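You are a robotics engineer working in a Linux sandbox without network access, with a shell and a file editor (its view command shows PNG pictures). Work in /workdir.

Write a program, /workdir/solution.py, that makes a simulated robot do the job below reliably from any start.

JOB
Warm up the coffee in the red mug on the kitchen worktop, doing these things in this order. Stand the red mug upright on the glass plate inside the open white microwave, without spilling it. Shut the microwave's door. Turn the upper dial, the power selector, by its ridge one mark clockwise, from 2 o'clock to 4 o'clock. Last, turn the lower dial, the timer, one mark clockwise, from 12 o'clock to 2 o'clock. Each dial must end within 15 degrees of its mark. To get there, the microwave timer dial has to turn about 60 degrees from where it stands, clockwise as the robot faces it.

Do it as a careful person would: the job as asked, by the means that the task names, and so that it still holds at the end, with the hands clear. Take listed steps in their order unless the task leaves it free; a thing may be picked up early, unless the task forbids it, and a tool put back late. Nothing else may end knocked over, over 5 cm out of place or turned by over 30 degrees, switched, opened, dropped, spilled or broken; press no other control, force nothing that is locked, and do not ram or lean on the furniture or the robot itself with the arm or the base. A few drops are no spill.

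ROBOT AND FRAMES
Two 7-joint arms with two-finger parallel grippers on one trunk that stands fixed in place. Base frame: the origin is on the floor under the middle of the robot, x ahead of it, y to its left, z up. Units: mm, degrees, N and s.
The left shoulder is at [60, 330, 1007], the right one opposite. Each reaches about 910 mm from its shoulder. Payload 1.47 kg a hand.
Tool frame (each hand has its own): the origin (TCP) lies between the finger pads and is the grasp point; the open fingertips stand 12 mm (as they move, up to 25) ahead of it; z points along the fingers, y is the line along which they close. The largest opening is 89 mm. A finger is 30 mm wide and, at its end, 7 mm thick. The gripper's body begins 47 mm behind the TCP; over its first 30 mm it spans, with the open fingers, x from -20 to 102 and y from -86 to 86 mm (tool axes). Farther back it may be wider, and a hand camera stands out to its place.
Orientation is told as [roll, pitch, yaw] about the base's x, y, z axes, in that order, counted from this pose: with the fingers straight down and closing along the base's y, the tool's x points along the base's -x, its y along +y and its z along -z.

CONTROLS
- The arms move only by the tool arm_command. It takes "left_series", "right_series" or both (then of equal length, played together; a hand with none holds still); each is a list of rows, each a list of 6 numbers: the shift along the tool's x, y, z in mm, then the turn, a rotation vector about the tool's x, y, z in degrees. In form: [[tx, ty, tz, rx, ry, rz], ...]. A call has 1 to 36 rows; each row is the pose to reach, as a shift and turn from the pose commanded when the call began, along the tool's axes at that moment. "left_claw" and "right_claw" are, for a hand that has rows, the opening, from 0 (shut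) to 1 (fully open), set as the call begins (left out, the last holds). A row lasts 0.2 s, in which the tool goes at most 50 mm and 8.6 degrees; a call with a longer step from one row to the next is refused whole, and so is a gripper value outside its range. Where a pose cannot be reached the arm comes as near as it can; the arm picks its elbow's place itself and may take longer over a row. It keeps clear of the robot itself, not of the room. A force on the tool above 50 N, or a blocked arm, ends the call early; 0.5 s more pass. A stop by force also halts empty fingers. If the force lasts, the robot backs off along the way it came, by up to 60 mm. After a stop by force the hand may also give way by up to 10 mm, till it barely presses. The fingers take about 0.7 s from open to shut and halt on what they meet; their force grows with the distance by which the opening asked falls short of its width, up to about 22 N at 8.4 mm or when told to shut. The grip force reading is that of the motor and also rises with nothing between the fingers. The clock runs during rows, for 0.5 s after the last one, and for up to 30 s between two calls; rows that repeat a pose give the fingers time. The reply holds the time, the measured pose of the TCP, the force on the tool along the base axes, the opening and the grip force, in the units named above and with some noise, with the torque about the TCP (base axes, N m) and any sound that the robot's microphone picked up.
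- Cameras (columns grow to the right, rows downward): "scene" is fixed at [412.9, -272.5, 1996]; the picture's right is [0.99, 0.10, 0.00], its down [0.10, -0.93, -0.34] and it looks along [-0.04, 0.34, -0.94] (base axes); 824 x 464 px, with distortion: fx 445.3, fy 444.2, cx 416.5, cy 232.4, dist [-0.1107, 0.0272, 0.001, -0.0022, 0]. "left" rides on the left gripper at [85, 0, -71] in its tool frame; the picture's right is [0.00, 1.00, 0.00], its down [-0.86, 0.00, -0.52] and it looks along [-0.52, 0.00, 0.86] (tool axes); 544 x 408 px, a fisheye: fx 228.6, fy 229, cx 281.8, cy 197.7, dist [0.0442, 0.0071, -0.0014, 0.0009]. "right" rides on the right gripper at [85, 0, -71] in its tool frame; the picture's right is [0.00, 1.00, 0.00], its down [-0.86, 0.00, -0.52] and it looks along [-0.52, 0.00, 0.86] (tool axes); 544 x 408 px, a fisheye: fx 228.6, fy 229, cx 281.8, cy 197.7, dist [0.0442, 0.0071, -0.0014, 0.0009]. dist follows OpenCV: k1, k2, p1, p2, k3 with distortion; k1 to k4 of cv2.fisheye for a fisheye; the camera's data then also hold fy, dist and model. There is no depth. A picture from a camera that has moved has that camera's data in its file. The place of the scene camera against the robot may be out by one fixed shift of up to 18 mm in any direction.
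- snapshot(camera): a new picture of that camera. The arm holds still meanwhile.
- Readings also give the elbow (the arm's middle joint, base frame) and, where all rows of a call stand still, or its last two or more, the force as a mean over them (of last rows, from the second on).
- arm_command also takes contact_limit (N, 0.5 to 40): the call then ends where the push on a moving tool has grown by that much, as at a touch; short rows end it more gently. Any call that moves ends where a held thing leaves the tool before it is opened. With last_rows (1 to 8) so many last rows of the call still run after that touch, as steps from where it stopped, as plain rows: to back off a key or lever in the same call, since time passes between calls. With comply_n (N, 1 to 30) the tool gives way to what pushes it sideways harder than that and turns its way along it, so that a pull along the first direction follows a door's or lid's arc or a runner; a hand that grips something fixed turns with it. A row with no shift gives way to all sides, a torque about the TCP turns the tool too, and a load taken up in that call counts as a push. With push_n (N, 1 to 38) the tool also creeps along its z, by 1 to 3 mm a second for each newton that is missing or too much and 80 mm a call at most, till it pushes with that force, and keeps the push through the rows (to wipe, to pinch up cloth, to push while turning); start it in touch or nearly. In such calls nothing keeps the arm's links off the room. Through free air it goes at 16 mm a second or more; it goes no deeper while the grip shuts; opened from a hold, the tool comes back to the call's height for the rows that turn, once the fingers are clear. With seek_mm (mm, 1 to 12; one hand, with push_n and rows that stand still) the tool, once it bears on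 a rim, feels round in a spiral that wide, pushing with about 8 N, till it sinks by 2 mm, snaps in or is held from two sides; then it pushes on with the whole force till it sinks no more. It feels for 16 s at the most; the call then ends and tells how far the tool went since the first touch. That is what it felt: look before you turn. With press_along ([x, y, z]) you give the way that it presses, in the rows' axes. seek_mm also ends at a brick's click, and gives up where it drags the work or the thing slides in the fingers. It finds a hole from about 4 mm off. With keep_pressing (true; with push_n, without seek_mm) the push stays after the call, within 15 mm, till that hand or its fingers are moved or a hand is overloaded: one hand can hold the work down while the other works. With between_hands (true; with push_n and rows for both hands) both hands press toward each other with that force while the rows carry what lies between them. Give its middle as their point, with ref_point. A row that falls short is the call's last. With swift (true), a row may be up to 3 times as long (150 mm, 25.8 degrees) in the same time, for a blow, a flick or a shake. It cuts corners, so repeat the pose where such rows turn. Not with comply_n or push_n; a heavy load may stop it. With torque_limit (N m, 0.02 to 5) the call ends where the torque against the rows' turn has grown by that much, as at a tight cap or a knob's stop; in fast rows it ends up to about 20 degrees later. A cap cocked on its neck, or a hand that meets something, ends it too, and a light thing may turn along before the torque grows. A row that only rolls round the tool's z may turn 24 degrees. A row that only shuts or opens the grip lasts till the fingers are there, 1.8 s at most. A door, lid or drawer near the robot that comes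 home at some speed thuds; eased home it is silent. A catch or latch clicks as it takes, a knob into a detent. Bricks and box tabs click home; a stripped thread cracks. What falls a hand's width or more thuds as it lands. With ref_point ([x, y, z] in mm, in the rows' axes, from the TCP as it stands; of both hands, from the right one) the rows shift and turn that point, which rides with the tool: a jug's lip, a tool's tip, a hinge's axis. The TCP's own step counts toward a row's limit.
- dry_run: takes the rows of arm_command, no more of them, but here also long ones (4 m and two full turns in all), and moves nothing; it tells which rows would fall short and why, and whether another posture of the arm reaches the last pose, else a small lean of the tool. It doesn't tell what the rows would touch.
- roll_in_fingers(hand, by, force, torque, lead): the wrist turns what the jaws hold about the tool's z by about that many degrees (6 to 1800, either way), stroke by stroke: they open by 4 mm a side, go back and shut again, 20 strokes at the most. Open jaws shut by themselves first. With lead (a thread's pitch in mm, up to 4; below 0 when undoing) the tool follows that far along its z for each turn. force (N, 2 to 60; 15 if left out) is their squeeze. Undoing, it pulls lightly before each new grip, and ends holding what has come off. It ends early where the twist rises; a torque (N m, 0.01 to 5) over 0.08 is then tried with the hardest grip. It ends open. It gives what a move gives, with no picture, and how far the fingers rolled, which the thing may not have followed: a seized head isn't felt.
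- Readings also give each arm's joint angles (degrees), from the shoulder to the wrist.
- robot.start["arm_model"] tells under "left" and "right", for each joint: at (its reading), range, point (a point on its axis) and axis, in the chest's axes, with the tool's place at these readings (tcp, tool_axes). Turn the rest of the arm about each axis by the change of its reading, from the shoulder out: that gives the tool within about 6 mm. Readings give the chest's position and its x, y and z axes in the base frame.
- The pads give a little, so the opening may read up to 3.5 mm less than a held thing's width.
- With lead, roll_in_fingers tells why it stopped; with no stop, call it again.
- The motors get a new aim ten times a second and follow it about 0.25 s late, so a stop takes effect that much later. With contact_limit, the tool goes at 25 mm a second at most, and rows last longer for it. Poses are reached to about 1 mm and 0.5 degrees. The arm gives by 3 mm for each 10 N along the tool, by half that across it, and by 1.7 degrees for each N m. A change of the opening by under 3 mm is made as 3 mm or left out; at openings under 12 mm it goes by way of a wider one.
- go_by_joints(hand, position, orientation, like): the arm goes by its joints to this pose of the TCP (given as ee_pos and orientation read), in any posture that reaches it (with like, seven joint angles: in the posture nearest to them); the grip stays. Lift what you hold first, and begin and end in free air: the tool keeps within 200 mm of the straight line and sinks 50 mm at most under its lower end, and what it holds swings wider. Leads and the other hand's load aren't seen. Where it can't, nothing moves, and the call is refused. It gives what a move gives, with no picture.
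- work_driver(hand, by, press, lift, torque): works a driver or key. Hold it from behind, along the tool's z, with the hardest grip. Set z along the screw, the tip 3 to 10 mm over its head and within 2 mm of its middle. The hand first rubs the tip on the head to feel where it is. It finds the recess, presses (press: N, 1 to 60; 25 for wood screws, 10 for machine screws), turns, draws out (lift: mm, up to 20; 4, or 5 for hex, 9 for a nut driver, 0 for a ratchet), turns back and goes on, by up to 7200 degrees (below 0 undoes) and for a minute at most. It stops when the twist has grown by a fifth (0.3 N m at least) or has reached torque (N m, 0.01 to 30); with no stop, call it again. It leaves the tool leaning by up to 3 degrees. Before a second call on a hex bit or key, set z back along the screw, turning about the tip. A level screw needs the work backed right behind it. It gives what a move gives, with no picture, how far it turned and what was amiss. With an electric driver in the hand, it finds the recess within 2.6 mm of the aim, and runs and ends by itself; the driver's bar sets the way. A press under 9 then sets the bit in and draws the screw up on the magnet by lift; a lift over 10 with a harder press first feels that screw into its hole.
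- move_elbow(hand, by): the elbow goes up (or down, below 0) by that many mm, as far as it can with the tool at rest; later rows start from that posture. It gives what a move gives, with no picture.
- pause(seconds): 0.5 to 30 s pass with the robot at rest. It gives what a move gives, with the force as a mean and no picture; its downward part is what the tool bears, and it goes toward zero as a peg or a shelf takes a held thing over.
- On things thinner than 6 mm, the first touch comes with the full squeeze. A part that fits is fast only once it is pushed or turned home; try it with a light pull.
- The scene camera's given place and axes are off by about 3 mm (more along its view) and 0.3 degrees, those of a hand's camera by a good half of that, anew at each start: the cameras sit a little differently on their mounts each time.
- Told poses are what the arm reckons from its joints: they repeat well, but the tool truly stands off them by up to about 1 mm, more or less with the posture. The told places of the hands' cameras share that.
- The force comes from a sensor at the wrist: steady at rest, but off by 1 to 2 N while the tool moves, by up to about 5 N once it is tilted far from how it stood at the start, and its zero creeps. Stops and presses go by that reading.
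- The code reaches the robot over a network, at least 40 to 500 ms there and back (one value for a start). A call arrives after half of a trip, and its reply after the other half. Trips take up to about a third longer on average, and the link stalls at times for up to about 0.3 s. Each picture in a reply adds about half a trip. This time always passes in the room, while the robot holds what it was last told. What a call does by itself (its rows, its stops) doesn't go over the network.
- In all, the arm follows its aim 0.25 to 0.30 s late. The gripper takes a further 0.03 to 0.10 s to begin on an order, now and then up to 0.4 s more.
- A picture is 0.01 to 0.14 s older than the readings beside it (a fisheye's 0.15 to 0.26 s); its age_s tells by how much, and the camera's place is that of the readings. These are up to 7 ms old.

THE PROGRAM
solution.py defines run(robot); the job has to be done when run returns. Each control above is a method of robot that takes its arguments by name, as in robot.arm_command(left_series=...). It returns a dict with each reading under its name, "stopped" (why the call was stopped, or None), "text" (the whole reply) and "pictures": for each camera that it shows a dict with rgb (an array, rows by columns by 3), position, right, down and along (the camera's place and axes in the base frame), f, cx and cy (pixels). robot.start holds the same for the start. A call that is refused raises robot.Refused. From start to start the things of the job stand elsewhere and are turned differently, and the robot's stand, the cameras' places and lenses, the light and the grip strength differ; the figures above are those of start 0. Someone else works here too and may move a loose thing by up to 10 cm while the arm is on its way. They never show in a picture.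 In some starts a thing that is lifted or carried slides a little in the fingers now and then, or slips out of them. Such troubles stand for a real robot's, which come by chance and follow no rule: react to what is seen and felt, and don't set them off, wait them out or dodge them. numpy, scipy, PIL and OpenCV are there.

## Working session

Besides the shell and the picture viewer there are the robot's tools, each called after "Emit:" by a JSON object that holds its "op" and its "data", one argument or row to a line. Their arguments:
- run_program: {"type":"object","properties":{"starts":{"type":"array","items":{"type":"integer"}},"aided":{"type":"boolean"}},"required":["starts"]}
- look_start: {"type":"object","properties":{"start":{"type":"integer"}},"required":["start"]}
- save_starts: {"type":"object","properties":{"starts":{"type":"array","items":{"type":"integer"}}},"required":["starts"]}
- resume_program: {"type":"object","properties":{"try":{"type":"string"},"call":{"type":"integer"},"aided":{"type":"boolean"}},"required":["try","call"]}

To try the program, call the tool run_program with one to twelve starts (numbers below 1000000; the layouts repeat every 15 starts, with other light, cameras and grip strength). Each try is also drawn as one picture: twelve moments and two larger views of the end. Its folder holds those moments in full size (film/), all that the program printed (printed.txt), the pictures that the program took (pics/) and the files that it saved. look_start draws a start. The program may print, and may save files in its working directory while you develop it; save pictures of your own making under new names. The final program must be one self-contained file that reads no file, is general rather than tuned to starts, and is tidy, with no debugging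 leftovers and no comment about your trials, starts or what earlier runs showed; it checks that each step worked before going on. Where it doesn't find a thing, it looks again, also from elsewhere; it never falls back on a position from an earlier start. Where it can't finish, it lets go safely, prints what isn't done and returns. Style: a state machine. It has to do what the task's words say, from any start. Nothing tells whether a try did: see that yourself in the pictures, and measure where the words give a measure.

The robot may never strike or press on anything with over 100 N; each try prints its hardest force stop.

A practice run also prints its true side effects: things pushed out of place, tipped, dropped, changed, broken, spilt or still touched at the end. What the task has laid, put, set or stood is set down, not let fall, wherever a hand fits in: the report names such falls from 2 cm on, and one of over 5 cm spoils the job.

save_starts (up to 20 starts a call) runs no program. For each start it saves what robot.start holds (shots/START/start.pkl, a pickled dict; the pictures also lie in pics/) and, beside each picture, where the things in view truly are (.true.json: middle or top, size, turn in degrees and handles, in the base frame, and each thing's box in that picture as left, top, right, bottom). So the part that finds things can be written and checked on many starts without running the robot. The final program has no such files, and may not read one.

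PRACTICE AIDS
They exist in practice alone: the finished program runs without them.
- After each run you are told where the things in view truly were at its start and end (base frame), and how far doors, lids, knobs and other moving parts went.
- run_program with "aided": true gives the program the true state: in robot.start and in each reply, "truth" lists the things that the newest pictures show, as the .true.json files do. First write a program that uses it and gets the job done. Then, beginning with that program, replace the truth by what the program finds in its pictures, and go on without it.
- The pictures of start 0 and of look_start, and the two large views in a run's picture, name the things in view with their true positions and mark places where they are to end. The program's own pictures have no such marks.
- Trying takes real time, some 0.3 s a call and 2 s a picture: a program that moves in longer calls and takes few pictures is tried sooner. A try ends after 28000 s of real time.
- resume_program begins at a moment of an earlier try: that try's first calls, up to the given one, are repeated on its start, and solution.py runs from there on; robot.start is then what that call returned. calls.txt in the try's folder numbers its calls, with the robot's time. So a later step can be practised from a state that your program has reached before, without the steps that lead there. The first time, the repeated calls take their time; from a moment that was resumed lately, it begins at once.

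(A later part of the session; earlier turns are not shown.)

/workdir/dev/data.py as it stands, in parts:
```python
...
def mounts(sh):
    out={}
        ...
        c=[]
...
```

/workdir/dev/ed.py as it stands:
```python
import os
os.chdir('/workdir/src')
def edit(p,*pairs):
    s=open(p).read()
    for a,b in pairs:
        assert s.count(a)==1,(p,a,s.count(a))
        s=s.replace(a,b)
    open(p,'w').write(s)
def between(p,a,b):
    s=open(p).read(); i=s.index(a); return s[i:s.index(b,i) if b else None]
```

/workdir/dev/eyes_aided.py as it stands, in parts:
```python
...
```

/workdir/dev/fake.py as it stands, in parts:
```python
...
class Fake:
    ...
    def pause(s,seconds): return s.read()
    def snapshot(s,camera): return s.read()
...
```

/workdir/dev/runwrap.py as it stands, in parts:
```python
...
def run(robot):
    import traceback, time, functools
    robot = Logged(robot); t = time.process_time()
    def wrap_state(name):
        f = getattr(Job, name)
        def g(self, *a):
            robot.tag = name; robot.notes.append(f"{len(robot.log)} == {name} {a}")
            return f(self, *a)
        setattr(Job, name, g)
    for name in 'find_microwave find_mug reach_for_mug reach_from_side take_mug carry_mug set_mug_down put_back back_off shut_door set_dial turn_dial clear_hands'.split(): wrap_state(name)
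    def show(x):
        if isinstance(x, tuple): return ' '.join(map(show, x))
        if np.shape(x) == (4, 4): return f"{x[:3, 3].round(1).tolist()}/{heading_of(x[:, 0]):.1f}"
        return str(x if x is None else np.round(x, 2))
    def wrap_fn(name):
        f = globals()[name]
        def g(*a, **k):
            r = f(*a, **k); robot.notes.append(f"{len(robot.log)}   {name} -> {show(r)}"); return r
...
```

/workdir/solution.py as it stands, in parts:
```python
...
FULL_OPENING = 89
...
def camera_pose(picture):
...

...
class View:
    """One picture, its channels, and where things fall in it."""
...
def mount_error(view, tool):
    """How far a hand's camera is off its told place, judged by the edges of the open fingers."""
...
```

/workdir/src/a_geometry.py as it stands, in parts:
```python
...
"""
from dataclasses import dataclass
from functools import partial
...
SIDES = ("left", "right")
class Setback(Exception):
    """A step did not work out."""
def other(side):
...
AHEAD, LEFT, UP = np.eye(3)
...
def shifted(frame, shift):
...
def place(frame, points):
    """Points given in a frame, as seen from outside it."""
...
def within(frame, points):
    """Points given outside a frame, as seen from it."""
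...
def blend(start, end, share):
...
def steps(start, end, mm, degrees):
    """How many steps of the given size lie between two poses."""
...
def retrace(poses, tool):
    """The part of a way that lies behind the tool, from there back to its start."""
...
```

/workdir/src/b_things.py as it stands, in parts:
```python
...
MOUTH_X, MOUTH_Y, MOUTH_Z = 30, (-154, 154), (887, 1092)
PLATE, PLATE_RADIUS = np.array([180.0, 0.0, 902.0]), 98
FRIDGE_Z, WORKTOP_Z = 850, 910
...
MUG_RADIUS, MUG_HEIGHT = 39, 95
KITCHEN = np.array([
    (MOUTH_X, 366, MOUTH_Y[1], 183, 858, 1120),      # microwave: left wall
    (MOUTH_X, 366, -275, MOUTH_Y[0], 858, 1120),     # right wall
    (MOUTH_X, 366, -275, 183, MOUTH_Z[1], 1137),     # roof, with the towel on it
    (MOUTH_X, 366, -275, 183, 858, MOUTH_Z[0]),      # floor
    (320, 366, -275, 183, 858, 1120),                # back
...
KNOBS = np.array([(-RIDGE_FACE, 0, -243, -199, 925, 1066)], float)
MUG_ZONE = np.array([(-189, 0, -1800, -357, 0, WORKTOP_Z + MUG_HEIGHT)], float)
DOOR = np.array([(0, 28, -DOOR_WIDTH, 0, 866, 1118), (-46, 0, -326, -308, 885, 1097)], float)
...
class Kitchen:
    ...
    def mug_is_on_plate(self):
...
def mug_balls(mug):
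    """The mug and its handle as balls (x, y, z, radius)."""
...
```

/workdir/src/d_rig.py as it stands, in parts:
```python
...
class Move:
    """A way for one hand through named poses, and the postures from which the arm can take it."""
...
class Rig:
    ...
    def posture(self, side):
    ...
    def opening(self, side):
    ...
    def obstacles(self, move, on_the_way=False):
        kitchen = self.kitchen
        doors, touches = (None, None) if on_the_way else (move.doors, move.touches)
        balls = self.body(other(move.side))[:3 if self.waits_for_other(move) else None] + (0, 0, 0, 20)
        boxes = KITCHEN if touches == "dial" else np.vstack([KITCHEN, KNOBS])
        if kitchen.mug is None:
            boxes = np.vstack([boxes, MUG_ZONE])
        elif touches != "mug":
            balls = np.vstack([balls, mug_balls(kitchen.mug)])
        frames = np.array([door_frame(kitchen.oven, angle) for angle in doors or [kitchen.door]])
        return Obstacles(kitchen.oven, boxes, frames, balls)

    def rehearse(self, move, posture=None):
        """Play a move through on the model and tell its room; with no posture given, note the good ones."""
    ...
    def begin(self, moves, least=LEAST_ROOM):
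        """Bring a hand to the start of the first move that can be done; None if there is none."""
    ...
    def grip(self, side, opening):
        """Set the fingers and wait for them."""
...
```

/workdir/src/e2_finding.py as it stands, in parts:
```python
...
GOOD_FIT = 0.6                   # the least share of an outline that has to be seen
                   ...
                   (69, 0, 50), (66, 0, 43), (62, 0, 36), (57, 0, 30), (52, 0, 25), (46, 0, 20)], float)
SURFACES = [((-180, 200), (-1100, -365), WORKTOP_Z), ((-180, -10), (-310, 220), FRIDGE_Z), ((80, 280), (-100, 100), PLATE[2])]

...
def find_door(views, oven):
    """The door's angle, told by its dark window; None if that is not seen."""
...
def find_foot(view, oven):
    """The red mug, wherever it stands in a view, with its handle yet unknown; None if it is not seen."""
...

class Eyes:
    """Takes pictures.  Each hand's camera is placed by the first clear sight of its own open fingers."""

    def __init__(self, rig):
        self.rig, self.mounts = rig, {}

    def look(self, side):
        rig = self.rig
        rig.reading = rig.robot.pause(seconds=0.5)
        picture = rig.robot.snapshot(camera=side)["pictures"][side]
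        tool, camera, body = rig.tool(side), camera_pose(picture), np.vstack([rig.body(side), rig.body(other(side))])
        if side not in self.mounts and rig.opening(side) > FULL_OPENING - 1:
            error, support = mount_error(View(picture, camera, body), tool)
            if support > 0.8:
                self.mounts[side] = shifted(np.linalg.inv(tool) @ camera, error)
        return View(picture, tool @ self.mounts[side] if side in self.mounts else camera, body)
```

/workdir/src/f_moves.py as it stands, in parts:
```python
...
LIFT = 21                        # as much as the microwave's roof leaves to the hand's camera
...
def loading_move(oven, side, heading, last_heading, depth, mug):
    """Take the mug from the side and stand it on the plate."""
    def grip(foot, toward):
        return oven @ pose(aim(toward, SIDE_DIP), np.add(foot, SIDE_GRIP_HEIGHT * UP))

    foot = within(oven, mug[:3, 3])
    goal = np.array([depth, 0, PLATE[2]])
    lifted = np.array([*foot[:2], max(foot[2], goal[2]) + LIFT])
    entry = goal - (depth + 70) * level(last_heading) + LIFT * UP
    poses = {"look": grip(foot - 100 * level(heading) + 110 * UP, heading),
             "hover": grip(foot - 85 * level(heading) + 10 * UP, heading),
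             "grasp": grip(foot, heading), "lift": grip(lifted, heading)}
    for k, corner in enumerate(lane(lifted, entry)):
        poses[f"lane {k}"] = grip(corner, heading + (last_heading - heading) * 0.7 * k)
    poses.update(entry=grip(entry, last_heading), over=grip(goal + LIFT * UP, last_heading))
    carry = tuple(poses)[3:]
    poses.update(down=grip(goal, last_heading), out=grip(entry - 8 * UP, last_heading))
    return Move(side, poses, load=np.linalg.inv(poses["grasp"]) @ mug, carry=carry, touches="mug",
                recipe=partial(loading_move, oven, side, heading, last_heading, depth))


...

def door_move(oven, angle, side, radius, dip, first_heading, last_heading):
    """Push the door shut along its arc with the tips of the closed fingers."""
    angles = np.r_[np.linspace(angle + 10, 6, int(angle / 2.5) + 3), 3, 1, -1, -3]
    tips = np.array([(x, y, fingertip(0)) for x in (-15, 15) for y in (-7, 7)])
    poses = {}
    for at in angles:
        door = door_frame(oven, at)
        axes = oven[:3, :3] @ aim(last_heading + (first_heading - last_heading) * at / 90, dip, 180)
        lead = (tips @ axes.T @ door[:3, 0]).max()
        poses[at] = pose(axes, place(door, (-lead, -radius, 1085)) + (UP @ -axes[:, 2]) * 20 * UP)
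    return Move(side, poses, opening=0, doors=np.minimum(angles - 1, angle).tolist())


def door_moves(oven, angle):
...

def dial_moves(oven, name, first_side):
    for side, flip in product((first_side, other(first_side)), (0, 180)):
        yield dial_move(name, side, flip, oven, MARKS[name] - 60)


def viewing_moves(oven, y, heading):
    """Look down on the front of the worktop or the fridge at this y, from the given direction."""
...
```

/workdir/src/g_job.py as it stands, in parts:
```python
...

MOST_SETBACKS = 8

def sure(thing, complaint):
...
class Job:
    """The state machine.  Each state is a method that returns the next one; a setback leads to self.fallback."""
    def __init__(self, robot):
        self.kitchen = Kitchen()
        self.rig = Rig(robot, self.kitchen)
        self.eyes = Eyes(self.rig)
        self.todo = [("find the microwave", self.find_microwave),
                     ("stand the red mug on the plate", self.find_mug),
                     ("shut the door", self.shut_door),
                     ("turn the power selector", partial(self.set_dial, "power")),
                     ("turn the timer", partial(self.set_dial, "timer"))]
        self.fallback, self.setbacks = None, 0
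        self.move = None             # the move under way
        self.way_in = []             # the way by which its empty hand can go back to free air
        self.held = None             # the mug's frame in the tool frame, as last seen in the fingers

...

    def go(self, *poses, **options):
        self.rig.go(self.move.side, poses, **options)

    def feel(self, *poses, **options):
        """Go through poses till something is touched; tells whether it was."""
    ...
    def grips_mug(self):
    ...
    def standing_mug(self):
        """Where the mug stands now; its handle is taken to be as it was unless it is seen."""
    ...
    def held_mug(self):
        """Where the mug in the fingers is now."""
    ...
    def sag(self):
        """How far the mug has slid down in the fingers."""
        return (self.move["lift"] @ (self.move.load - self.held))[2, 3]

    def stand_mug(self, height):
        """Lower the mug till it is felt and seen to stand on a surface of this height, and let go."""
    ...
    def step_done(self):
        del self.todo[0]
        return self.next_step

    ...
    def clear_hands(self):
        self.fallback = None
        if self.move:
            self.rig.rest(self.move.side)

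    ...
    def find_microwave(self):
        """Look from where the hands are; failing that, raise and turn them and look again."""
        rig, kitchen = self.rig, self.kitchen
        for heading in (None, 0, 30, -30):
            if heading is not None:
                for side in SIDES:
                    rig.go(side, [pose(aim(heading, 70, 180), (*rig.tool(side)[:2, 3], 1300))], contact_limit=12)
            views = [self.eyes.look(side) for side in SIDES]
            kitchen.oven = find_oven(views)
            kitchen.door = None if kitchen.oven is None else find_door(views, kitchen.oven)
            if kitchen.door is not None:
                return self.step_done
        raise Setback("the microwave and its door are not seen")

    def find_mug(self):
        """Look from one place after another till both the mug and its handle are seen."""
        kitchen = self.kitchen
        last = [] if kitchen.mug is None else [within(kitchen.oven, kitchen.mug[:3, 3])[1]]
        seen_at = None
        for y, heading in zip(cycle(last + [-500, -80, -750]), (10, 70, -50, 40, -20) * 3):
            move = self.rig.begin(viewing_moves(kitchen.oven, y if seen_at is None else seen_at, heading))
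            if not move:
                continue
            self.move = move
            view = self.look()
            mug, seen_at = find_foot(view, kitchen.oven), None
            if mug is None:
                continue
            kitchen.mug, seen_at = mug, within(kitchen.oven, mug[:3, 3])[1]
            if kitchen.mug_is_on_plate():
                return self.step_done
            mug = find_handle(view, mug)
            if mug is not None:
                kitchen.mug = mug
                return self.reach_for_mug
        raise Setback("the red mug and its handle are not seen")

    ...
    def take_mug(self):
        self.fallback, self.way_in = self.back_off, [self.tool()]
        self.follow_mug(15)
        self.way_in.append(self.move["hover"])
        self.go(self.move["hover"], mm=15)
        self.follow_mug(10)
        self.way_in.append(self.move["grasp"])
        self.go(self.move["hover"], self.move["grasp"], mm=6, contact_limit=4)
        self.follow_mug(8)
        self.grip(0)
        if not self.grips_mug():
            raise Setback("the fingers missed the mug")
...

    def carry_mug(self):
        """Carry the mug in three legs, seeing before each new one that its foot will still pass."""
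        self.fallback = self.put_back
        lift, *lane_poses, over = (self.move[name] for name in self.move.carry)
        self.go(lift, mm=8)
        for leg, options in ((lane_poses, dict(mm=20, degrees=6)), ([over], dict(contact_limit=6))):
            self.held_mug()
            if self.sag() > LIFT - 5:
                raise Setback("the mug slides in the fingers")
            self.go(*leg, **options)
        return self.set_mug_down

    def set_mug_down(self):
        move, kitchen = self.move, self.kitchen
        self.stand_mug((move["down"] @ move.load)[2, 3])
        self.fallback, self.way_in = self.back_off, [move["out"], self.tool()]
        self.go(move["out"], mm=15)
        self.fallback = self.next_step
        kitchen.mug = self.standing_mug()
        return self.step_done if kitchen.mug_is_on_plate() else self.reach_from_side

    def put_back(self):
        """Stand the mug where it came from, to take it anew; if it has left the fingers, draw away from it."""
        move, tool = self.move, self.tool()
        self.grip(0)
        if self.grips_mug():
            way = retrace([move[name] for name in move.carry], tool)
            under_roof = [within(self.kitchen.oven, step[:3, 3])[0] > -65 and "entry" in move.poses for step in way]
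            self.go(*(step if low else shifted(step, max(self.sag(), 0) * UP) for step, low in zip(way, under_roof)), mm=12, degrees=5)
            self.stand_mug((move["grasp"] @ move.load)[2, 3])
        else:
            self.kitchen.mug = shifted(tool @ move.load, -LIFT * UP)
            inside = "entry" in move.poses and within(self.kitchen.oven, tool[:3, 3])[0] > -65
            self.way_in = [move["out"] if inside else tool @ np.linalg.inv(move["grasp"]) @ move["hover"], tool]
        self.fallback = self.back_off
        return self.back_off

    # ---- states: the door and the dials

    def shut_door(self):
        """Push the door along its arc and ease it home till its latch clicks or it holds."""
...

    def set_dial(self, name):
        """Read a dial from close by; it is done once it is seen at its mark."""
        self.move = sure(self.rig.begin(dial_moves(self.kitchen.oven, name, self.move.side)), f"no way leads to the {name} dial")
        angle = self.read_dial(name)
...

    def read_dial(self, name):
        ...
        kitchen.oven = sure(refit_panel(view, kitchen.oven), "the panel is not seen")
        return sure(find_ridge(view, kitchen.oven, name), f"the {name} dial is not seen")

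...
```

```bash
cd /workdir/dev; python3 - <<'E'
from ed import *
edit('a_geometry.py',('import dataclass','import dataclass, replace'))
edit('b_things.py',('MUG_ZONE = np.array([(-189, 0, -1800, -357, 0, WORKTOP_Z + MUG_HEIGHT)], float)','MUG_ZONE = np.array([(-170, 411, -1800, -375, 0, 993)], float)     # wherever a mug may be moved to'))
edit('d_rig.py',(between('d_rig.py','        boxes = KITCHEN if','        frames = np.array'),'''        if kitchen.mug is not None and touches != "mug":
            balls = np.vstack([balls, mug_balls(kitchen.mug)])
        boxes = np.vstack([KITCHEN] + [KNOBS] * (touches != "dial") + [MUG_ZONE] * on_the_way)
'''))
edit('e2_finding.py',('((80, 280), (-100, 100), PLATE[2])','((70, 280), (-100, 100), PLATE[2])'),
(between('e2_finding.py','class Eyes',None),'''class Eyes:
    """Takes pictures.  Each hand's camera is placed by the clearest sight of its own open fingers."""

    def __init__(self, rig):
        self.rig, self.mounts, self.supports = rig, {}, dict.fromkeys(SIDES, GOOD_FIT)

    def look(self, side):
        rig = self.rig
        rig.reading = rig.robot.pause(seconds=0.5)
        picture = rig.robot.snapshot(camera=side)["pictures"][side]
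        tool, camera, body = rig.tool(side), camera_pose(picture), np.vstack([rig.body(side), rig.body(other(side))])
        if self.supports[side] < 0.9 and rig.opening(side) > FULL_OPENING - 1:
            error, support = mount_error(View(picture, camera, body), tool)
            if support > self.supports[side]:
                self.mounts[side], self.supports[side] = shifted(np.linalg.inv(tool) @ camera, error), support
        return View(picture, tool @ self.mounts[side] if side in self.mounts else camera, body)


'''))
edit('f_moves.py',('entry=grip(entry, last_heading), over=','entry=grip(entry, last_heading), inside='),
('def door_move(','''def diverted(move, down):
    """A carry that ends by standing the mug elsewhere."""
    return replace(move, poses={**move.poses, "down": down, "out": down @ np.linalg.inv(move["grasp"]) @ move["look"]})


def door_move('''),
('''def dial_moves(oven, name, first_side):
    for side, flip in product((first_side, other(first_side)), (0, 180)):
''','''def dial_moves(oven, name, first_side, attempt):
    """The ways to work a dial; each new attempt sees it first from another place."""
    choices = list(product((first_side, other(first_side)), (0, 180)))
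    for side, flip in islice(cycle(choices), attempt, attempt + len(choices)):
'''))
edit('g_job.py',
('        self.fallback, self.setbacks = None, 0\n','        self.fallback = None\n        self.setbacks = 0            # in the step under way\n'),
('        del self.todo[0]\n','        self.todo, self.setbacks = self.todo[1:], 0\n'),
('MOST_SETBACKS = 8','MOST_SETBACKS = 8                # in one step'),
('self.move.side)), f"no way leads to the {name} dial")','self.move.side, self.setbacks)), f"no way leads to the {name} dial")'),
('    def go(self, *poses','''    def look_from(self, y, heading):
        """A view from above the front of the worktop or the fridge; None if no hand gets there."""
        move = self.rig.begin(viewing_moves(self.kitchen.oven, y, heading))
        self.move = move or self.move
        return move and self.look()

    def go(self, *poses'''),
('''            move = self.rig.begin(viewing_moves(kitchen.oven, y if seen_at is None else seen_at, heading))
            if not move:
                continue
            self.move = move
            view = self.look()
            mug, seen_at = find_foot(view, kitchen.oven), None
''','''            view = self.look_from(y if seen_at is None else seen_at, heading)
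            mug, seen_at = view and find_foot(view, kitchen.oven), None
'''),
('''        """How far the mug has slid down in the fingers."""
        return (self.move["lift"] @ (self.move.load - self.held))[2, 3]
''','''        """How far the mug had slid down in the fingers when it was last seen."""
        return (self.move["lift"] @ (self.move.load - self.held))[2, 3]

    def check_sag(self):
        self.held_mug()
        if self.sag() > LIFT - 5:
            raise Setback("the mug has slid down too far to pass over the plate")

    def is_under_roof(self, tool):
        return "entry" in self.move.poses and within(self.move["entry"], tool[:3, 3])[2] > 5 \\
            and within(self.kitchen.oven, tool[:3, 3])[1] > MOUTH_Y[0]
'''),
('self.go(self.move["hover"], mm=15)','self.go(self.move["hover"], mm=6, contact_limit=4)'),
(between('g_job.py','    def carry_mug','    def set_dial'),'''    def carry_mug(self):
        self.fallback = self.put_back
        move = self.move
        self.go(move["lift"], mm=8)
        self.check_sag()
        self.go(*(move[name] for name in move.carry[1:] if name != "inside"), mm=20, degrees=6)
        return self.put_mug_in if "inside" in move.carry else self.set_mug_down

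    def put_mug_in(self):
        self.fallback = self.park_mug
        self.check_sag()
        self.go(self.move["inside"], contact_limit=6)
        return self.set_mug_down

    def set_mug_down(self):
        move, kitchen = self.move, self.kitchen
        self.stand_mug((move["down"] @ move.load)[2, 3])
        self.fallback, self.way_in = self.back_off, [move["out"], self.tool()]
        self.go(move["out"], mm=15)
        self.fallback = self.next_step
        kitchen.mug = self.standing_mug()
        return self.step_done if kitchen.mug_is_on_plate() else self.reach_from_side

    def park_mug(self):
        """Stand the mug on the fridge in front of the microwave, to take it anew."""
        self.fallback = self.put_back
        side, entry = self.move.side, self.move["entry"]
        move = diverted(self.move, shifted(entry, (FRIDGE_Z - PLATE[2] - LIFT) * UP))
        way = Move(side, {"here": self.tool(), "entry": entry, "down": move["down"], "out": move["out"]}, touches="mug")
        if not self.grips_mug() or self.rig.rehearse(way, self.rig.posture(side)) <= 0:
            return self.put_back
        self.go(entry, mm=10)
        self.move = move
        return self.set_mug_down

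    def put_back(self):
        """Stand the mug where it came from, to take it anew."""
        self.grip(0)
        if not self.grips_mug():
            return self.leave_mug
        move, rise = self.move, max(self.sag(), 0) * UP
        way = retrace([move[name] for name in move.carry], self.tool())
        self.go(*(step if self.is_under_roof(step) else shifted(step, rise) for step in way), mm=15, degrees=5)
        self.move = diverted(move, move["grasp"])
        return self.set_mug_down

    def leave_mug(self):
        """The mug has left the fingers: draw away from it."""
        move, tool = self.move, self.tool()
        self.kitchen.mug = shifted(tool @ move.load, -LIFT * UP)
        free = move["entry"] if self.is_under_roof(tool) else tool
        self.fallback, self.way_in = self.back_off, [diverted(move, free)["out"], free, tool]
        return self.back_off

    # ---- states: the door and the dials

    def shut_door(self):
        """Push the door along its arc and ease it home till its latch clicks or it holds."""
        move = self.move = sure(self.rig.begin(door_moves(self.kitchen.oven, self.kitchen.door)), "no way leads to the door")
        self.fallback = partial(self.check_door, False)
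        self.go(*(step for angle, step in move.poses.items() if angle >= 6), mm=18)
        for leg in ((3, 1, -1), (-3,)):
            if self.feel(*(move[angle] for angle in leg), mm=2.5, contact_limit=25) or "click" in self.rig.reading["text"]:
                return partial(self.check_door, True)
        raise Setback("the door does not come home")

    def check_door(self, felt_home):
        """Draw back from the door and see how it stands."""
        self.fallback = self.next_step
        move, kitchen = self.move, self.kitchen
        kitchen.door = max(0, min(move.poses, key=lambda angle: steps(move[angle], self.tool(), 15, 4)))
        self.go(*retrace(list(move.poses.values()), self.tool())[:10])
        angle = find_door([self.look()], kitchen.oven)
        for heading in (10, -40, 40):
            view = angle is None and self.look_from(-80, heading)
            if view:
                angle = find_door([view], kitchen.oven)
        kitchen.door = max(0, sure(angle, "the door is not seen"))
        if not felt_home or kitchen.door > 2:
            raise Setback("the door is not shut")
        return self.step_done

'''))
E
sed -i 's/carry_mug set_mug_down put_back back_off shut_door/carry_mug put_mug_in set_mug_down park_mug put_back leave_mug back_off shut_door check_door/' runwrap.py
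cat > faults.py <<'E'


# development only: faults put in by the wrapper, chosen by the layout
def inject(robot):
    import json
    key = int(round(robot.start['left_ee_pos'][0] * 10))
    plan = FAULTS.get(key, ()); print('faults', plan); left = list(plan)
    def once(name):
        if name in left: left.remove(name); return True
    G = globals()
    _fo = G['find_oven']
    G['find_oven'] = lambda v: None if once('oven') else _fo(v)
    _fd = G['find_door']
    G['find_door'] = lambda v, o: None if len(v) == 1 and once('doorsee') else _fd(v, o)
    _fr = G['find_ridge']
    G['find_ridge'] = lambda *a: None if once('ridge') else _fr(*a)
    _rm = Job.reach_for_mug
    def reach_for_mug(self):
        if once('moved'): self.kitchen.mug = shifted(self.kitchen.mug, (25, -70, 0))
        if once('nudged'): self.kitchen.mug = shifted(self.kitchen.mug, (8, 9, 0))
        return _rm(self)
    Job.reach_for_mug = reach_for_mug
    _cs = Job.check_sag
    def check_sag(self):
        _cs(self)
        at = 'entry' in self.move.poses and steps(self.tool(), self.move['entry'], 10, 5) < 1
        if once('sag_entry' if at else 'sag_lift' if 'entry' in self.move.poses else 'sag_top'): raise Setback('fake sag')
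    Job.check_sag = check_sag
    _pm = Job.put_mug_in
    def put_mug_in(self):
        if once('lane'): self.fallback = self.put_back; raise Setback('fake stop in the lane')
        if once('inside'):
            self.fallback = self.park_mug; self.go(blend(self.move['entry'], self.move['inside'], .5), contact_limit=6); raise Setback('fake stop inside')
        if once('drop'):
            self.fallback = self.park_mug; self.go(self.move['inside'], contact_limit=6); self.go(shifted(self.move['inside'], -15 * UP), mm=4); self.grip(FULL_OPENING)
            self.go(blend(self.move['entry'], self.move['inside'], .6)); raise Setback('fake drop inside')
        return _pm(self)
    Job.put_mug_in = put_mug_in
    _sd = Job.shut_door
    def shut_door(self):
        for name, stop in (('door40', 40), ('door6', 6)):
            if once(name):
                move = self.move = self.rig.begin(door_moves(self.kitchen.oven, self.kitchen.door)); self.fallback = partial(self.check_door, False)
                self.go(*(step for angle, step in move.poses.items() if angle >= stop), mm=18); raise Setback('fake door stop')
        return _sd(self)
    Job.shut_door = shut_door
    _td = Job.turn_dial
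    def turn_dial(self, name):
        if once('short_' + name): self.move.poses['turned'] = blend(self.move['grasp'], self.move['turned'], .4)
        return _td(self, name)
    Job.turn_dial = turn_dial
FAULTS = {3370: ('oven', 'moved', 'sag_entry', 'door40', 'short_timer'),
          3201: ('oven', 'oven', 'oven', 'sag_top', 'inside', 'doorsee', 'short_power'),
          3424: ('nudged', 'sag_lift', 'lane', 'drop', 'door6', 'ridge')}
_run2 = run
def run(robot):
    inject(robot); _run2(robot)
E
sed -i 's|^ final)| faults) cat [a-g]*_*.py ../dev/logwrap.py ../dev/runwrap.py ../dev/faults.py > ../solution.py;;\n final)|' build.sh; ./build.sh faults
```

```text
(no output)
```

Emit:
{"op": "run_program", "data": {
  "starts": [0,1,3],
  "aided": true
}}

```text
start 0: the program ran to its end; ended at 425 s after 177 calls; force stops 0; side effects: none; picture: runs/011_start0/film.png
truly, at the start (base frame, mm): mug middle [586.0, -223.0, 957.0], turned 167.0 degrees; microwave plate top [834.0, 227.0, 902.0], turned -90.0 degrees; microwave door middle [482.0, 394.0, 991.0], turned to 90.0 degrees (shut 0.0, open 100.0); microwave power dial middle [640.0, 6.0, 1044.0], turned to 60.0 degrees (shut 0.0, open 180.0); microwave timer dial middle [640.0, 6.0, 947.0], turned to 0.0 degrees (shut 0.0, open 300.0); pod lid middle [739.0, -300.0, 1148.0], turned to -0.0 degrees (shut 0.0, open 85.0)
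truly, at the end (base frame, mm): mug middle [837.0, 225.0, 949.0], turned -27.0 degrees; microwave door middle [668.0, 236.0, 991.0], turned to -0.0 degrees (shut 0.0, open 100.0); microwave power dial middle [640.0, 6.0, 1044.0], turned to 119.9 degrees (shut 0.0, open 180.0); microwave timer dial middle [640.0, 6.0, 947.0], turned to 59.0 degrees (shut 0.0, open 300.0)
truly, parts that move: microwave door turns from 0 (shut) to 100 (open) degrees: 90 at the start, -0 to 90 on the way, -0 at the end; microwave power dial turns from 0 (shut) to 180 (open) degrees: 60 at the start, 60 to 119.9 on the way, 119.9 at the end; microwave timer dial turns from 0 (shut) to 300 (open) degrees: 0 at the start, 0 to 65.8 on the way, 59 at the end; pod lid turns from 0 (shut) to 85 (open) degrees: -0 at the start, -0 to -0 on the way, -0 at the end; coffee maker power button slides from 0 (shut) to 3 (open) mm: -0 at the start, -0 to -0 on the way, -0 at the end; brew button slides from 0 (shut) to 3 (open) mm: -0 at the start, -0 to -0 on the way, -0 at the end; top drawer slides from 0 (shut) to 455 (open) mm: 0 at the start, 0 to 0 on the way, 0 at the end; second drawer slides from 0 (shut) to 455 (open) mm: 0 at the start, 0 to 0 on the way, 0 at the end
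faults ('oven', 'moved', 'sag_entry', 'door40', 'short_timer')
Setback: no way leads to the mug
Setback: fake sag
Setback: fake door stop
Setback: the door is not shut
Setback: the timer dial is off its mark
The coffee is warming up.
cpu 40 sag [-2.2, -2.0, -2.0, -1.3, -1.3]

start 1: the program ran to its end; ended at 502 s after 216 calls; force stops 0; side effects: none; picture: runs/011_start1/film.png
truly, at the start (base frame, mm): mug middle [447.0, -512.0, 957.0], turned 137.0 degrees; microwave plate top [733.0, -23.0, 902.0], turned -90.0 degrees; microwave door middle [382.0, 144.0, 991.0], turned to 90.0 degrees (shut 0.0, open 100.0); microwave power dial middle [540.0, -244.0, 1044.0], turned to 60.0 degrees (shut 0.0, open 180.0); microwave timer dial middle [540.0, -244.0, 947.0], turned to 0.0 degrees (shut 0.0, open 300.0); tea towel middle [692.0, -70.0, 1123.0], its own corners [[806.0, 97.0, 1121.0], [801.0, 95.0, 1123.0], [802.0, 88.0, 1124.0], [802.0, 83.0, 1126.0]], 27% lying open; pod lid middle [639.0, -550.0, 1148.0], turned to -0.0 degrees (shut 0.0, open 85.0)
truly, at the end (base frame, mm): mug middle [740.0, -27.0, 949.0], turned 1.0 degrees; microwave door middle [568.0, -14.0, 991.0], turned to -0.0 degrees (shut 0.0, open 100.0); microwave power dial middle [540.0, -244.0, 1044.0], turned to 120.1 degrees (shut 0.0, open 180.0); microwave timer dial middle [540.0, -244.0, 947.0], turned to 58.3 degrees (shut 0.0, open 300.0); pod lid middle [639.0, -550.0, 1148.0], turned to -0.0 degrees (shut 0.0, open 85.0)
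truly, parts that move: microwave door turns from 0 (shut) to 100 (open) degrees: 90 at the start, -0 to 90 on the way, -0 at the end; microwave power dial turns from 0 (shut) to 180 (open) degrees: 60 at the start, 58.9 to 120.1 on the way, 120.1 at the end; microwave timer dial turns from 0 (shut) to 300 (open) degrees: 0 at the start, 0 to 66.1 on the way, 58.3 at the end; pod lid turns from 0 (shut) to 85 (open) degrees: -0 at the start, -0 to -0 on the way, -0 at the end; brew button slides from 0 (shut) to 3 (open) mm: -0 at the start, -0 to -0 on the way, -0 at the end; top drawer slides from 0 (shut) to 455 (open) mm: 0 at the start, 0 to 0 on the way, 0 at the end; second drawer slides from 0 (shut) to 455 (open) mm: 0 at the start, 0 to 0 on the way, 0 at the end; microwave turntable turns from 0 (shut) to 90 (open) degrees: 0 at the start, 0 to 378.9 on the way, 378.9 at the end
faults ('oven', 'oven', 'oven', 'sag_top', 'inside', 'doorsee', 'short_power')
Setback: fake sag
Setback: no way leads to the mug
Setback: fake stop inside
Setback: the power dial is off its mark
The coffee is warming up.
cpu 31 sag [-1.2, -1.2, -2.7, -1.3, -1.8, -1.7]

start 3: the program ran to its end; ended at 411 s after 149 calls; force stops 0; side effects: none; picture: runs/011_start3/film.png
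truly, at the start (base frame, mm): mug middle [626.0, -337.0, 957.0], turned -31.0 degrees; microwave plate top [934.0, 227.0, 902.0], turned -90.0 degrees; microwave door middle [582.0, 394.0, 991.0], turned to 90.0 degrees (shut 0.0, open 100.0); microwave power dial middle [740.0, 6.0, 1044.0], turned to 60.0 degrees (shut 0.0, open 180.0); microwave timer dial middle [740.0, 6.0, 947.0], turned to 0.0 degrees (shut 0.0, open 300.0)
truly, at the end (base frame, mm): mug middle [933.0, 231.0, 949.0], turned 147.0 degrees; microwave door middle [768.0, 236.0, 991.0], turned to -0.0 degrees (shut 0.0, open 100.0); microwave power dial middle [740.0, 6.0, 1044.0], turned to 120.0 degrees (shut 0.0, open 180.0); microwave timer dial middle [740.0, 6.0, 947.0], turned to 60.1 degrees (shut 0.0, open 300.0)
truly, parts that move: microwave door turns from 0 (shut) to 100 (open) degrees: 90 at the start, -0 to 90 on the way, -0 at the end; microwave power dial turns from 0 (shut) to 180 (open) degrees: 60 at the start, 59 to 120 on the way, 120 at the end; microwave timer dial turns from 0 (shut) to 300 (open) degrees: 0 at the start, 0 to 66.2 on the way, 60.1 at the end; pod lid turns from 0 (shut) to 85 (open) degrees: -0 at the start, -0 to -0 on the way, -0 at the end; brew button slides from 0 (shut) to 3 (open) mm: -0 at the start, -0 to -0 on the way, -0 at the end; microwave turntable turns from 0 (shut) to 90 (open) degrees: 0 at the start, 0 to 573.2 on the way, 573.2 at the end; top drawer slides from 0 (shut) to 455 (open) mm: 0 at the start, 0 to 0 on the way, 0 at the end; second drawer slides from 0 (shut) to 455 (open) mm: 0 at the start, 0 to 0 on the way, 0 at the end
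faults ('nudged', 'sag_lift', 'lane', 'drop', 'door6', 'ridge')
Setback: fake sag
Setback: fake stop in the lane
Setback: fake drop inside
Setback: fake door stop
Setback: the door is not shut
Setback: the power dial is not seen
The coffee is warming up.
cpu 28 sag [-1.1, -1.1, -1.2, -1.2, -1.7]
```

```bash
cd /workdir; ls; wc -l src/*; cat dev/build.sh
```

```text
__pycache__
dev
pics
runs
shots
solution.py
src
start0
  101 src/a_geometry.py
   66 src/b_things.py
  171 src/c_arm.py
  170 src/d_rig.py
  141 src/e1_view.py
  189 src/e2_finding.py
  134 src/f_moves.py
  325 src/g_job.py
 1297 total
#!/bin/bash
cd /workdir/src
case $1 in
 aided) cat a_*.py b_*.py c_*.py d_*.py ../dev/eyes_aided.py f_*.py g_*.py ../dev/logwrap.py ../dev/runwrap.py > ../solution.py;;
 log) cat [a-g]*_*.py ../dev/logwrap.py ../dev/runwrap.py > ../solution.py;;
 faults) cat [a-g]*_*.py ../dev/logwrap.py ../dev/runwrap.py ../dev/faults.py > ../solution.py;;
 final) cat [a-g]*_*.py > ../solution.py;;
esac
python3 -m py_compile ../solution.py
```

```bash
cd /workdir; cat src/a_geometry.py src/b_things.py src/c_arm.py
```

```text
"""Warm a mug of coffee: stand it in the microwave, shut the door, set power, set timer.

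The microwave, the mug and the dials are found by fitting their outlines to the pictures.
Every move is first played through on a model of the arm and the kitchen, which decides
the hand and the posture.  Units are mm, degrees and N; poses are 4 x 4 matrices.
"""
from dataclasses import dataclass, replace
from functools import partial
from itertools import cycle, islice, product

import cv2
import numpy as np
from scipy.ndimage import gaussian_filter1d, map_coordinates
from scipy.optimize import least_squares
from scipy.spatial.transform import Rotation

SIDES = ("left", "right")


class Setback(Exception):
    """A step did not work out."""


def other(side):
    return SIDES[side == "left"]


# ------------------------------------------------------------------------------ geometry

FINGERS_DOWN = np.diag([-1.0, 1.0, -1.0])
AHEAD, LEFT, UP = np.eye(3)


def pose(rotation, position):
    matrix = np.eye(4)
    matrix[:3, :3], matrix[:3, 3] = rotation, position
    return matrix


def turn(axes, angles):
    return Rotation.from_euler(axes, angles, degrees=True).as_matrix()


def shifted(frame, shift):
    return pose(frame[:3, :3], frame[:3, 3] + shift)


def place(frame, points):
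    """Points given in a frame, as seen from outside it."""
    return np.asarray(points, float) @ frame[:3, :3].T + frame[:3, 3]


def within(frame, points):
    """Points given outside a frame, as seen from it."""
    return (np.asarray(points, float) - frame[:3, 3]) @ frame[:3, :3]


def wrap(angle, period=360):
    return (angle + period / 2) % period - period / 2


def level(heading):
    """The level unit vector of a heading."""
    return turn("z", heading)[..., 0]


def heading_of(vector):
    return np.degrees(np.arctan2(vector[1], vector[0]))


def aim(heading, dip, roll=0):
    """Tool axes with the fingers along a heading and dipping; at roll 0 the camera is on top."""
    return turn("ZYZ", [heading, 90 + dip, 180 + roll])


def blend(start, end, share):
    swing = Rotation.from_matrix(start[:3, :3].T @ end[:3, :3]).as_rotvec()
    return pose(start[:3, :3] @ Rotation.from_rotvec(share * swing).as_matrix(),
                (1 - share) * start[:3, 3] + share * end[:3, 3])


def steps(start, end, mm, degrees):
    """How many steps of the given size lie between two poses."""
    swing = Rotation.from_matrix(start[:3, :3].T @ end[:3, :3]).magnitude()
    return max(np.linalg.norm(end[:3, 3] - start[:3, 3]) / mm, np.degrees(swing) / degrees, 1e-6)


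def densify(poses):
    path = [poses[0]]
    for start, end in zip(poses, poses[1:]):
        count = int(np.ceil(steps(start, end, 15, 4)))
        path += [blend(start, end, k / count) for k in range(1, count + 1)]
    return path


def retrace(poses, tool):
    """The part of a way that lies behind the tool, from there back to its start."""
    path = densify(poses)
    return path[np.argmin([steps(step, tool, 15, 4) for step in path])::-1]


# ------------------------------------------------------------------------------ the things
# The oven frame stands on the floor under the microwave's front, in line with the plate's
# middle: x points into the microwave, y to the left.  A box is (x0, x1, y0, y1, z0, z1).

MOUTH_X, MOUTH_Y, MOUTH_Z = 30, (-154, 154), (887, 1092)
PLATE, PLATE_RADIUS = np.array([180.0, 0.0, 902.0]), 98
FRIDGE_Z, WORKTOP_Z = 850, 910
HINGE, DOOR_WIDTH = np.array([0.0, 181.0, 0.0]), 346
DIALS = {"power": np.array([0.0, -221.0, 1044.0]), "timer": np.array([0.0, -221.0, 947.0])}
MARKS = {"power": 120, "timer": 60}                  # clockwise from 12 o'clock
KNOB_FACE, RIDGE_FACE = 22, 32
MUG_RADIUS, MUG_HEIGHT = 39, 95

KITCHEN = np.array([
    (MOUTH_X, 366, MOUTH_Y[1], 183, 858, 1120),      # microwave: left wall
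    (MOUTH_X, 366, -275, MOUTH_Y[0], 858, 1120),     # right wall
    (MOUTH_X, 366, -275, 183, MOUTH_Z[1], 1137),     # roof, with the towel on it
    (MOUTH_X, 366, -275, 183, 858, MOUTH_Z[0]),      # floor
    (320, 366, -275, 183, 858, 1120),                # back
    (45, 317, -136, 136, 890, PLATE[2]),             # plate
    (0, MOUTH_X, -275, -166, 862, 1120),             # panel
    (-186, 366, -319, 223, 0, FRIDGE_Z),             # fridge
    (-230, -186, 70, 180, 0, 830),                   # its handle
    (-189, 411, -1800, -357, 0, WORKTOP_Z),          # worktop
    (-225, -189, -1800, -377, 0, 850),               # drawer handles
    (11, 346, -595, -459, 910, 935),                 # coffee maker: tray
    (21, 346, -595, -459, 1045, 1160),               # head
    (136, 346, -595, -459, 910, 1160),               # column
    (18, 104, -772, -655, 910, 1005),                # blue mug
    (-62, 46, -917, -795, 910, 1005),                # cream mug
    (116, 346, -1130, -607, 910, 1160),              # pods and kettle
    (66, 411, -297, 303, 1390, 2100),                # wall cupboard
    (-54, 406, 313, 1000, 0, 930),                   # ironing board
], float)
KNOBS = np.array([(-RIDGE_FACE, 0, -243, -199, 925, 1066)], float)
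MUG_ZONE = np.array([(-170, 411, -1800, -375, 0, 993)], float)     # wherever a mug may be moved to
DOOR = np.array([(0, 28, -DOOR_WIDTH, 0, 866, 1118), (-46, 0, -326, -308, 885, 1097)], float)
STAND = np.array([                                   # base frame
    (-170, 160, -450, 450, 0, 750),                  # platform
    (-160, -80, -40, 40, 740, 1700),                 # mast
    (-170, 20, -90, 90, 1460, 1700),                 # head
    (-2000, -330, -2000, 2000, 0, 2000),             # the unseen room behind the robot
], float)


@dataclass
class Kitchen:
    """What is known of the room.  The mug's frame is at its foot, with x toward the handle."""
    oven: np.ndarray = None
    door: float = None
    mug: np.ndarray = None

    def mug_is_on_plate(self):
        return np.linalg.norm(within(self.oven, self.mug[:3, 3]) - PLATE) < PLATE_RADIUS - 30


def door_frame(oven, angle):
    return oven @ pose(turn("z", -angle), HINGE)


def mug_balls(mug):
    """The mug and its handle as balls (x, y, z, radius)."""
    balls = np.array([(0, 0, 44, 41), (0, 0, 62, 45), (58, 0, 42, 20), (58, 0, 70, 20)], float)
    return np.column_stack([place(mug, balls[:, :3]), balls[:, 3]])


# ------------------------------------------------------------------------------ arm model

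# The right arm, standing straight, as balls about its shoulder: link, x, y, z, radius.
ARM_BALLS = np.array([
    (1, 0, 0, -200, 55), (1, 0, 0, -100, 52), (1, 0, 0, 0, 55),
    (2, 0, 85, 0, 50), (2, 0, 80, 70, 50), (2, 0, 35, 115, 52),
    (3, 0, 0, 130, 50), (3, 0, 0, 195, 50), (3, 25, 0, 250, 50), (3, 52, 0, 293, 52), (3, 52, 35, 293, 47),
    (4, 52, -65, 293, 47), (4, 22, -70, 350, 44), (4, -15, -55, 410, 44), (4, -25, 15, 420, 48),
    (5, -25, 0, 485, 46), (5, -25, -45, 540, 34), (5, -25, -55, 590, 33), (5, -25, -45, 635, 40),
    (6, -25, 0, 635, 42), (6, -25, 35, 635, 42), (6, -65, 15, 645, 46), (6, -101, 0, 650, 46),
    (6, -101, 0, 700, 42),
], float)
FULL_OPENING = 89
TRAVEL_ROOM, AMPLE_ROOM, LEAST_ROOM = 30, 25, 8


def fingertip(opening):
    """How far the fingertips stand ahead of the TCP."""
    return 25 - 13 * (opening / FULL_OPENING) ** 2


def hand_balls(opening):
    """The gripper as balls in the tool frame; the first two are its camera and bracket."""
    tip = fingertip(opening)
    balls = [(92, 0, -82, 18), (60, 0, -102, 9), (-49, 0, -88, 6), (-49, 0, -112, 6),
             (0, 0, -150, 42), (0, 0, -72, 26)]
    for sign in (1, -1):
        balls += [(0, sign * 20, -120, 35), (0, sign * 27, -72, 26),
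                  (0, sign * (40 + 0.38 * opening), tip - 68, 12), (0, sign * (14 + opening / 2), tip - 45, 12)]
        balls += [(x, sign * (1 + opening / 2), tip - back, 7) for x in (-8, 8) for back in (8, 24)]
    return np.array(balls, float)


class Arm:
    """Kinematics of one arm, for many postures (rows of joint angles in radians) at once."""

    def __init__(self, start, side):
        model = start["arm_model"][side]
        chest = pose(np.array(start["chest axes"]).T, start["chest position"])
        self.low, self.high = np.radians(model["range"]).T
        self.points = place(chest, model["point"])
        self.axes = np.array(model["axis"]) @ chest[:3, :3].T
        self.axes /= np.linalg.norm(self.axes, axis=1, keepdims=True)
        tool = pose(Rotation.from_matrix(np.array(model["tool_axes"]).T).as_matrix(), model["tcp"])
        straight = self.links(-np.radians([model["at"]]))
        self.points, self.axes = (part[0] for part in self.joints(straight))
        self.tool = straight[0, 7] @ chest @ tool
        mirror = (1, 1 if side == "right" else -1, 1)
        self.centres = (ARM_BALLS[:, 1:4] * mirror) @ chest[:3, :3].T + self.points[0]

    def links(self, postures):
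        """How each link has moved from the reference posture."""
        turns = Rotation.from_rotvec((postures[:, :, None] * self.axes).reshape(-1, 3))
        turns = turns.as_matrix().reshape(-1, 7, 3, 3)
        links = np.tile(np.eye(4), (len(postures), 8, 1, 1))
        links[:, 1:, :3, :3] = turns
        links[:, 1:, :3, 3] = self.points - np.einsum("nkij,kj->nki", turns, self.points)
        for k in range(2, 8):
            links[:, k] = links[:, k - 1] @ links[:, k]
        return links

    def joints(self, links):
        turns = links[:, :7, :3, :3]
        return (np.einsum("nkij,kj->nki", turns, self.points) + links[:, :7, :3, 3],
                np.einsum("nkij,kj->nki", turns, self.axes))

    def tool_poses(self, postures):
        return (self.links(postures.reshape(-1, 7))[:, 7] @ self.tool).reshape(*postures.shape[:-1], 4, 4)

    def balls(self, postures, hand):
        """Centres, radii and link numbers of the balls of the arm and of the given hand."""
        link = np.r_[ARM_BALLS[:, 0].astype(int), [7] * len(hand)]
        frames = self.links(postures)[:, link]
        centres = np.vstack([self.centres, place(self.tool, hand[:, :3])])
        centres = np.einsum("nkij,kj->nki", frames[..., :3, :3], centres) + frames[..., :3, 3]
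        return centres, np.r_[ARM_BALLS[:, 4], hand[:, 3]], link

    def solve(self, postures, goal, rounds):
        """Go to a pose with the least joint motion, as the arm does; tells which got there."""
        for _ in range(rounds):
            links = self.links(postures)
            tools = links[:, 7] @ self.tool
            swing = Rotation.from_matrix(goal[..., :3, :3] @ tools[:, :3, :3].transpose(0, 2, 1))
            error = np.hstack([(goal[..., :3, 3] - tools[:, :3, 3]) / 1000, swing.as_rotvec()])
            points, axes = self.joints(links)
            gain = np.concatenate([np.cross(axes, tools[:, None, :3, 3] - points) / 1000, axes], 2)
            square = gain.transpose(0, 2, 1) @ gain + 1e-4 * np.eye(6)
            step = (gain @ np.linalg.solve(square, error[..., None]))[..., 0]
            step /= np.maximum(1, np.abs(step).max(1, keepdims=True) / 0.4)
            postures = np.clip(postures + step, self.low, self.high)
        return postures, np.abs(error).max(1) < 1e-3

    def easy(self, postures):
        """Which postures keep away from the joints' limits."""
        return np.minimum(postures - self.low, self.high - postures).min(-1) > np.radians(4)

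    def postures_for(self, goal, near):
        seeds = np.random.default_rng(0).uniform(0.8 * self.low, 0.8 * self.high, (120, 7))
        postures, there = self.solve(np.vstack([near, seeds]), goal, 30)
        return postures[there & self.easy(postures)]

    def follow(self, postures, paths):
        """The joint tracks along a dense path (or one for each posture), where they run smoothly."""
        tracks = postures[:, None]
        paths = np.broadcast_to(paths, (len(postures), *np.shape(paths)[-3:]))
        while len(tracks) and tracks.shape[1] < paths.shape[1]:
            after, there = self.solve(tracks[:, -1], paths[:, tracks.shape[1]], 4)
            good = there & self.easy(after) & (np.abs(after - tracks[:, -1]).max(1) < np.radians(11))
            tracks, paths = np.concatenate([tracks, after[:, None]], 1)[good], paths[good]
        return tracks


def box_gaps(points, boxes):
    """The distance of each point from the nearest box."""
    points, boxes = points.astype(np.float32)[..., None, :], boxes.astype(np.float32)
    outside = np.maximum(np.maximum(boxes[:, 0::2] - points, points - boxes[:, 1::2]), 0)
    return np.sqrt(np.einsum("...i,...i", outside, outside).min(-1))


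@dataclass
class Obstacles:
    """What a move has to keep clear of.  The door has one frame, or one for each step."""
    oven: np.ndarray
    boxes: np.ndarray
    doors: np.ndarray
    balls: np.ndarray

    def gaps(self, centres, radii):
        """Gaps of balls whose centres are given as (..., step, ball, 3)."""
        by_door = (centres - self.doors[:, None, :3, 3]) @ self.doors[:, :3, :3]
        by_ball = np.linalg.norm(centres[..., None, :] - self.balls[:, :3], axis=-1) - self.balls[:, 3]
        return np.minimum.reduce([box_gaps(within(self.oven, centres), self.boxes),
                                  box_gaps(by_door, DOOR), by_ball.min(-1)]) - radii

    def room(self, arm, tracks, hand, with_hand=True):
        """The least gap along each joint track, from the kitchen and from the robot itself."""
        centres, radii, link = arm.balls(tracks.reshape(-1, 7), hand)
        centres = centres.reshape(*tracks.shape[:2], -1, 3)
        outer = (link > 1) & (with_hand | (link < 7))
        order = np.arange(len(link))
        i, j = np.nonzero((link[:, None] - link >= 3) & (order[:, None] - order > 9))
        own = np.linalg.norm(centres[:, :, i] - centres[:, :, j], axis=-1) - radii[i] - radii[j]
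        stand = box_gaps(centres[:, :, link > 1], STAND) - radii[link > 1]
        kitchen = self.gaps(centres[:, :, outer], radii[outer])
        return np.concatenate([own, stand, kitchen], 2).min((1, 2))


def find_ways(arm, start, goals, obstacles, hand):
    """Joint tracks through free air from a posture to the tool pose of the goals, the best first.

    Curves are tried at random.  Only the tool follows a curve; the track is what the arm makes of it.
    """
    def room(tracks):
        return np.concatenate([[]] + [obstacles.room(arm, tracks[k:k + 30], hand) for k in range(0, len(tracks), 30)])

    margin = min(TRAVEL_ROOM, room(start[None, None])[0] - 3, room(goals[:, None]).max() - 3)
    rng = np.random.default_rng(0)
    for spread, count in ((0.15, 30), (0.4, 150), (0.7, 300), (1.0, 500)):
        ends = goals[rng.integers(min(len(goals), count // 5), size=count), None]
        share = np.linspace(0, 1, 20 + int(12 * np.abs(ends - start).max() + 20 * spread))[:, None]
        first, second = rng.normal(0, spread, (2, count, 1, 7)) * rng.random((count, 1, 1))
        tracks = start + share * (ends - start) + first * np.sin(np.pi * share) + second * np.sin(2 * np.pi * share) / 2
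        tracks = tracks[arm.easy(tracks[:, 1:]).all(1)]
        tracks = tracks[room(tracks[:, ::4]) >= margin]
        if len(tracks):
            tracks = arm.follow(np.tile(start, (len(tracks), 1)), arm.tool_poses(tracks))
        gaps = room(tracks)
        effort = np.linalg.norm(np.diff(tracks, axis=1) * (2, 2, 1.5, 1.5, 1, 1, 0.5), axis=2).sum(1)
        yield from [tracks[k] for k in np.argsort(10 * effort - np.minimum(gaps, 50)) if gaps[k] >= margin][:6]
```

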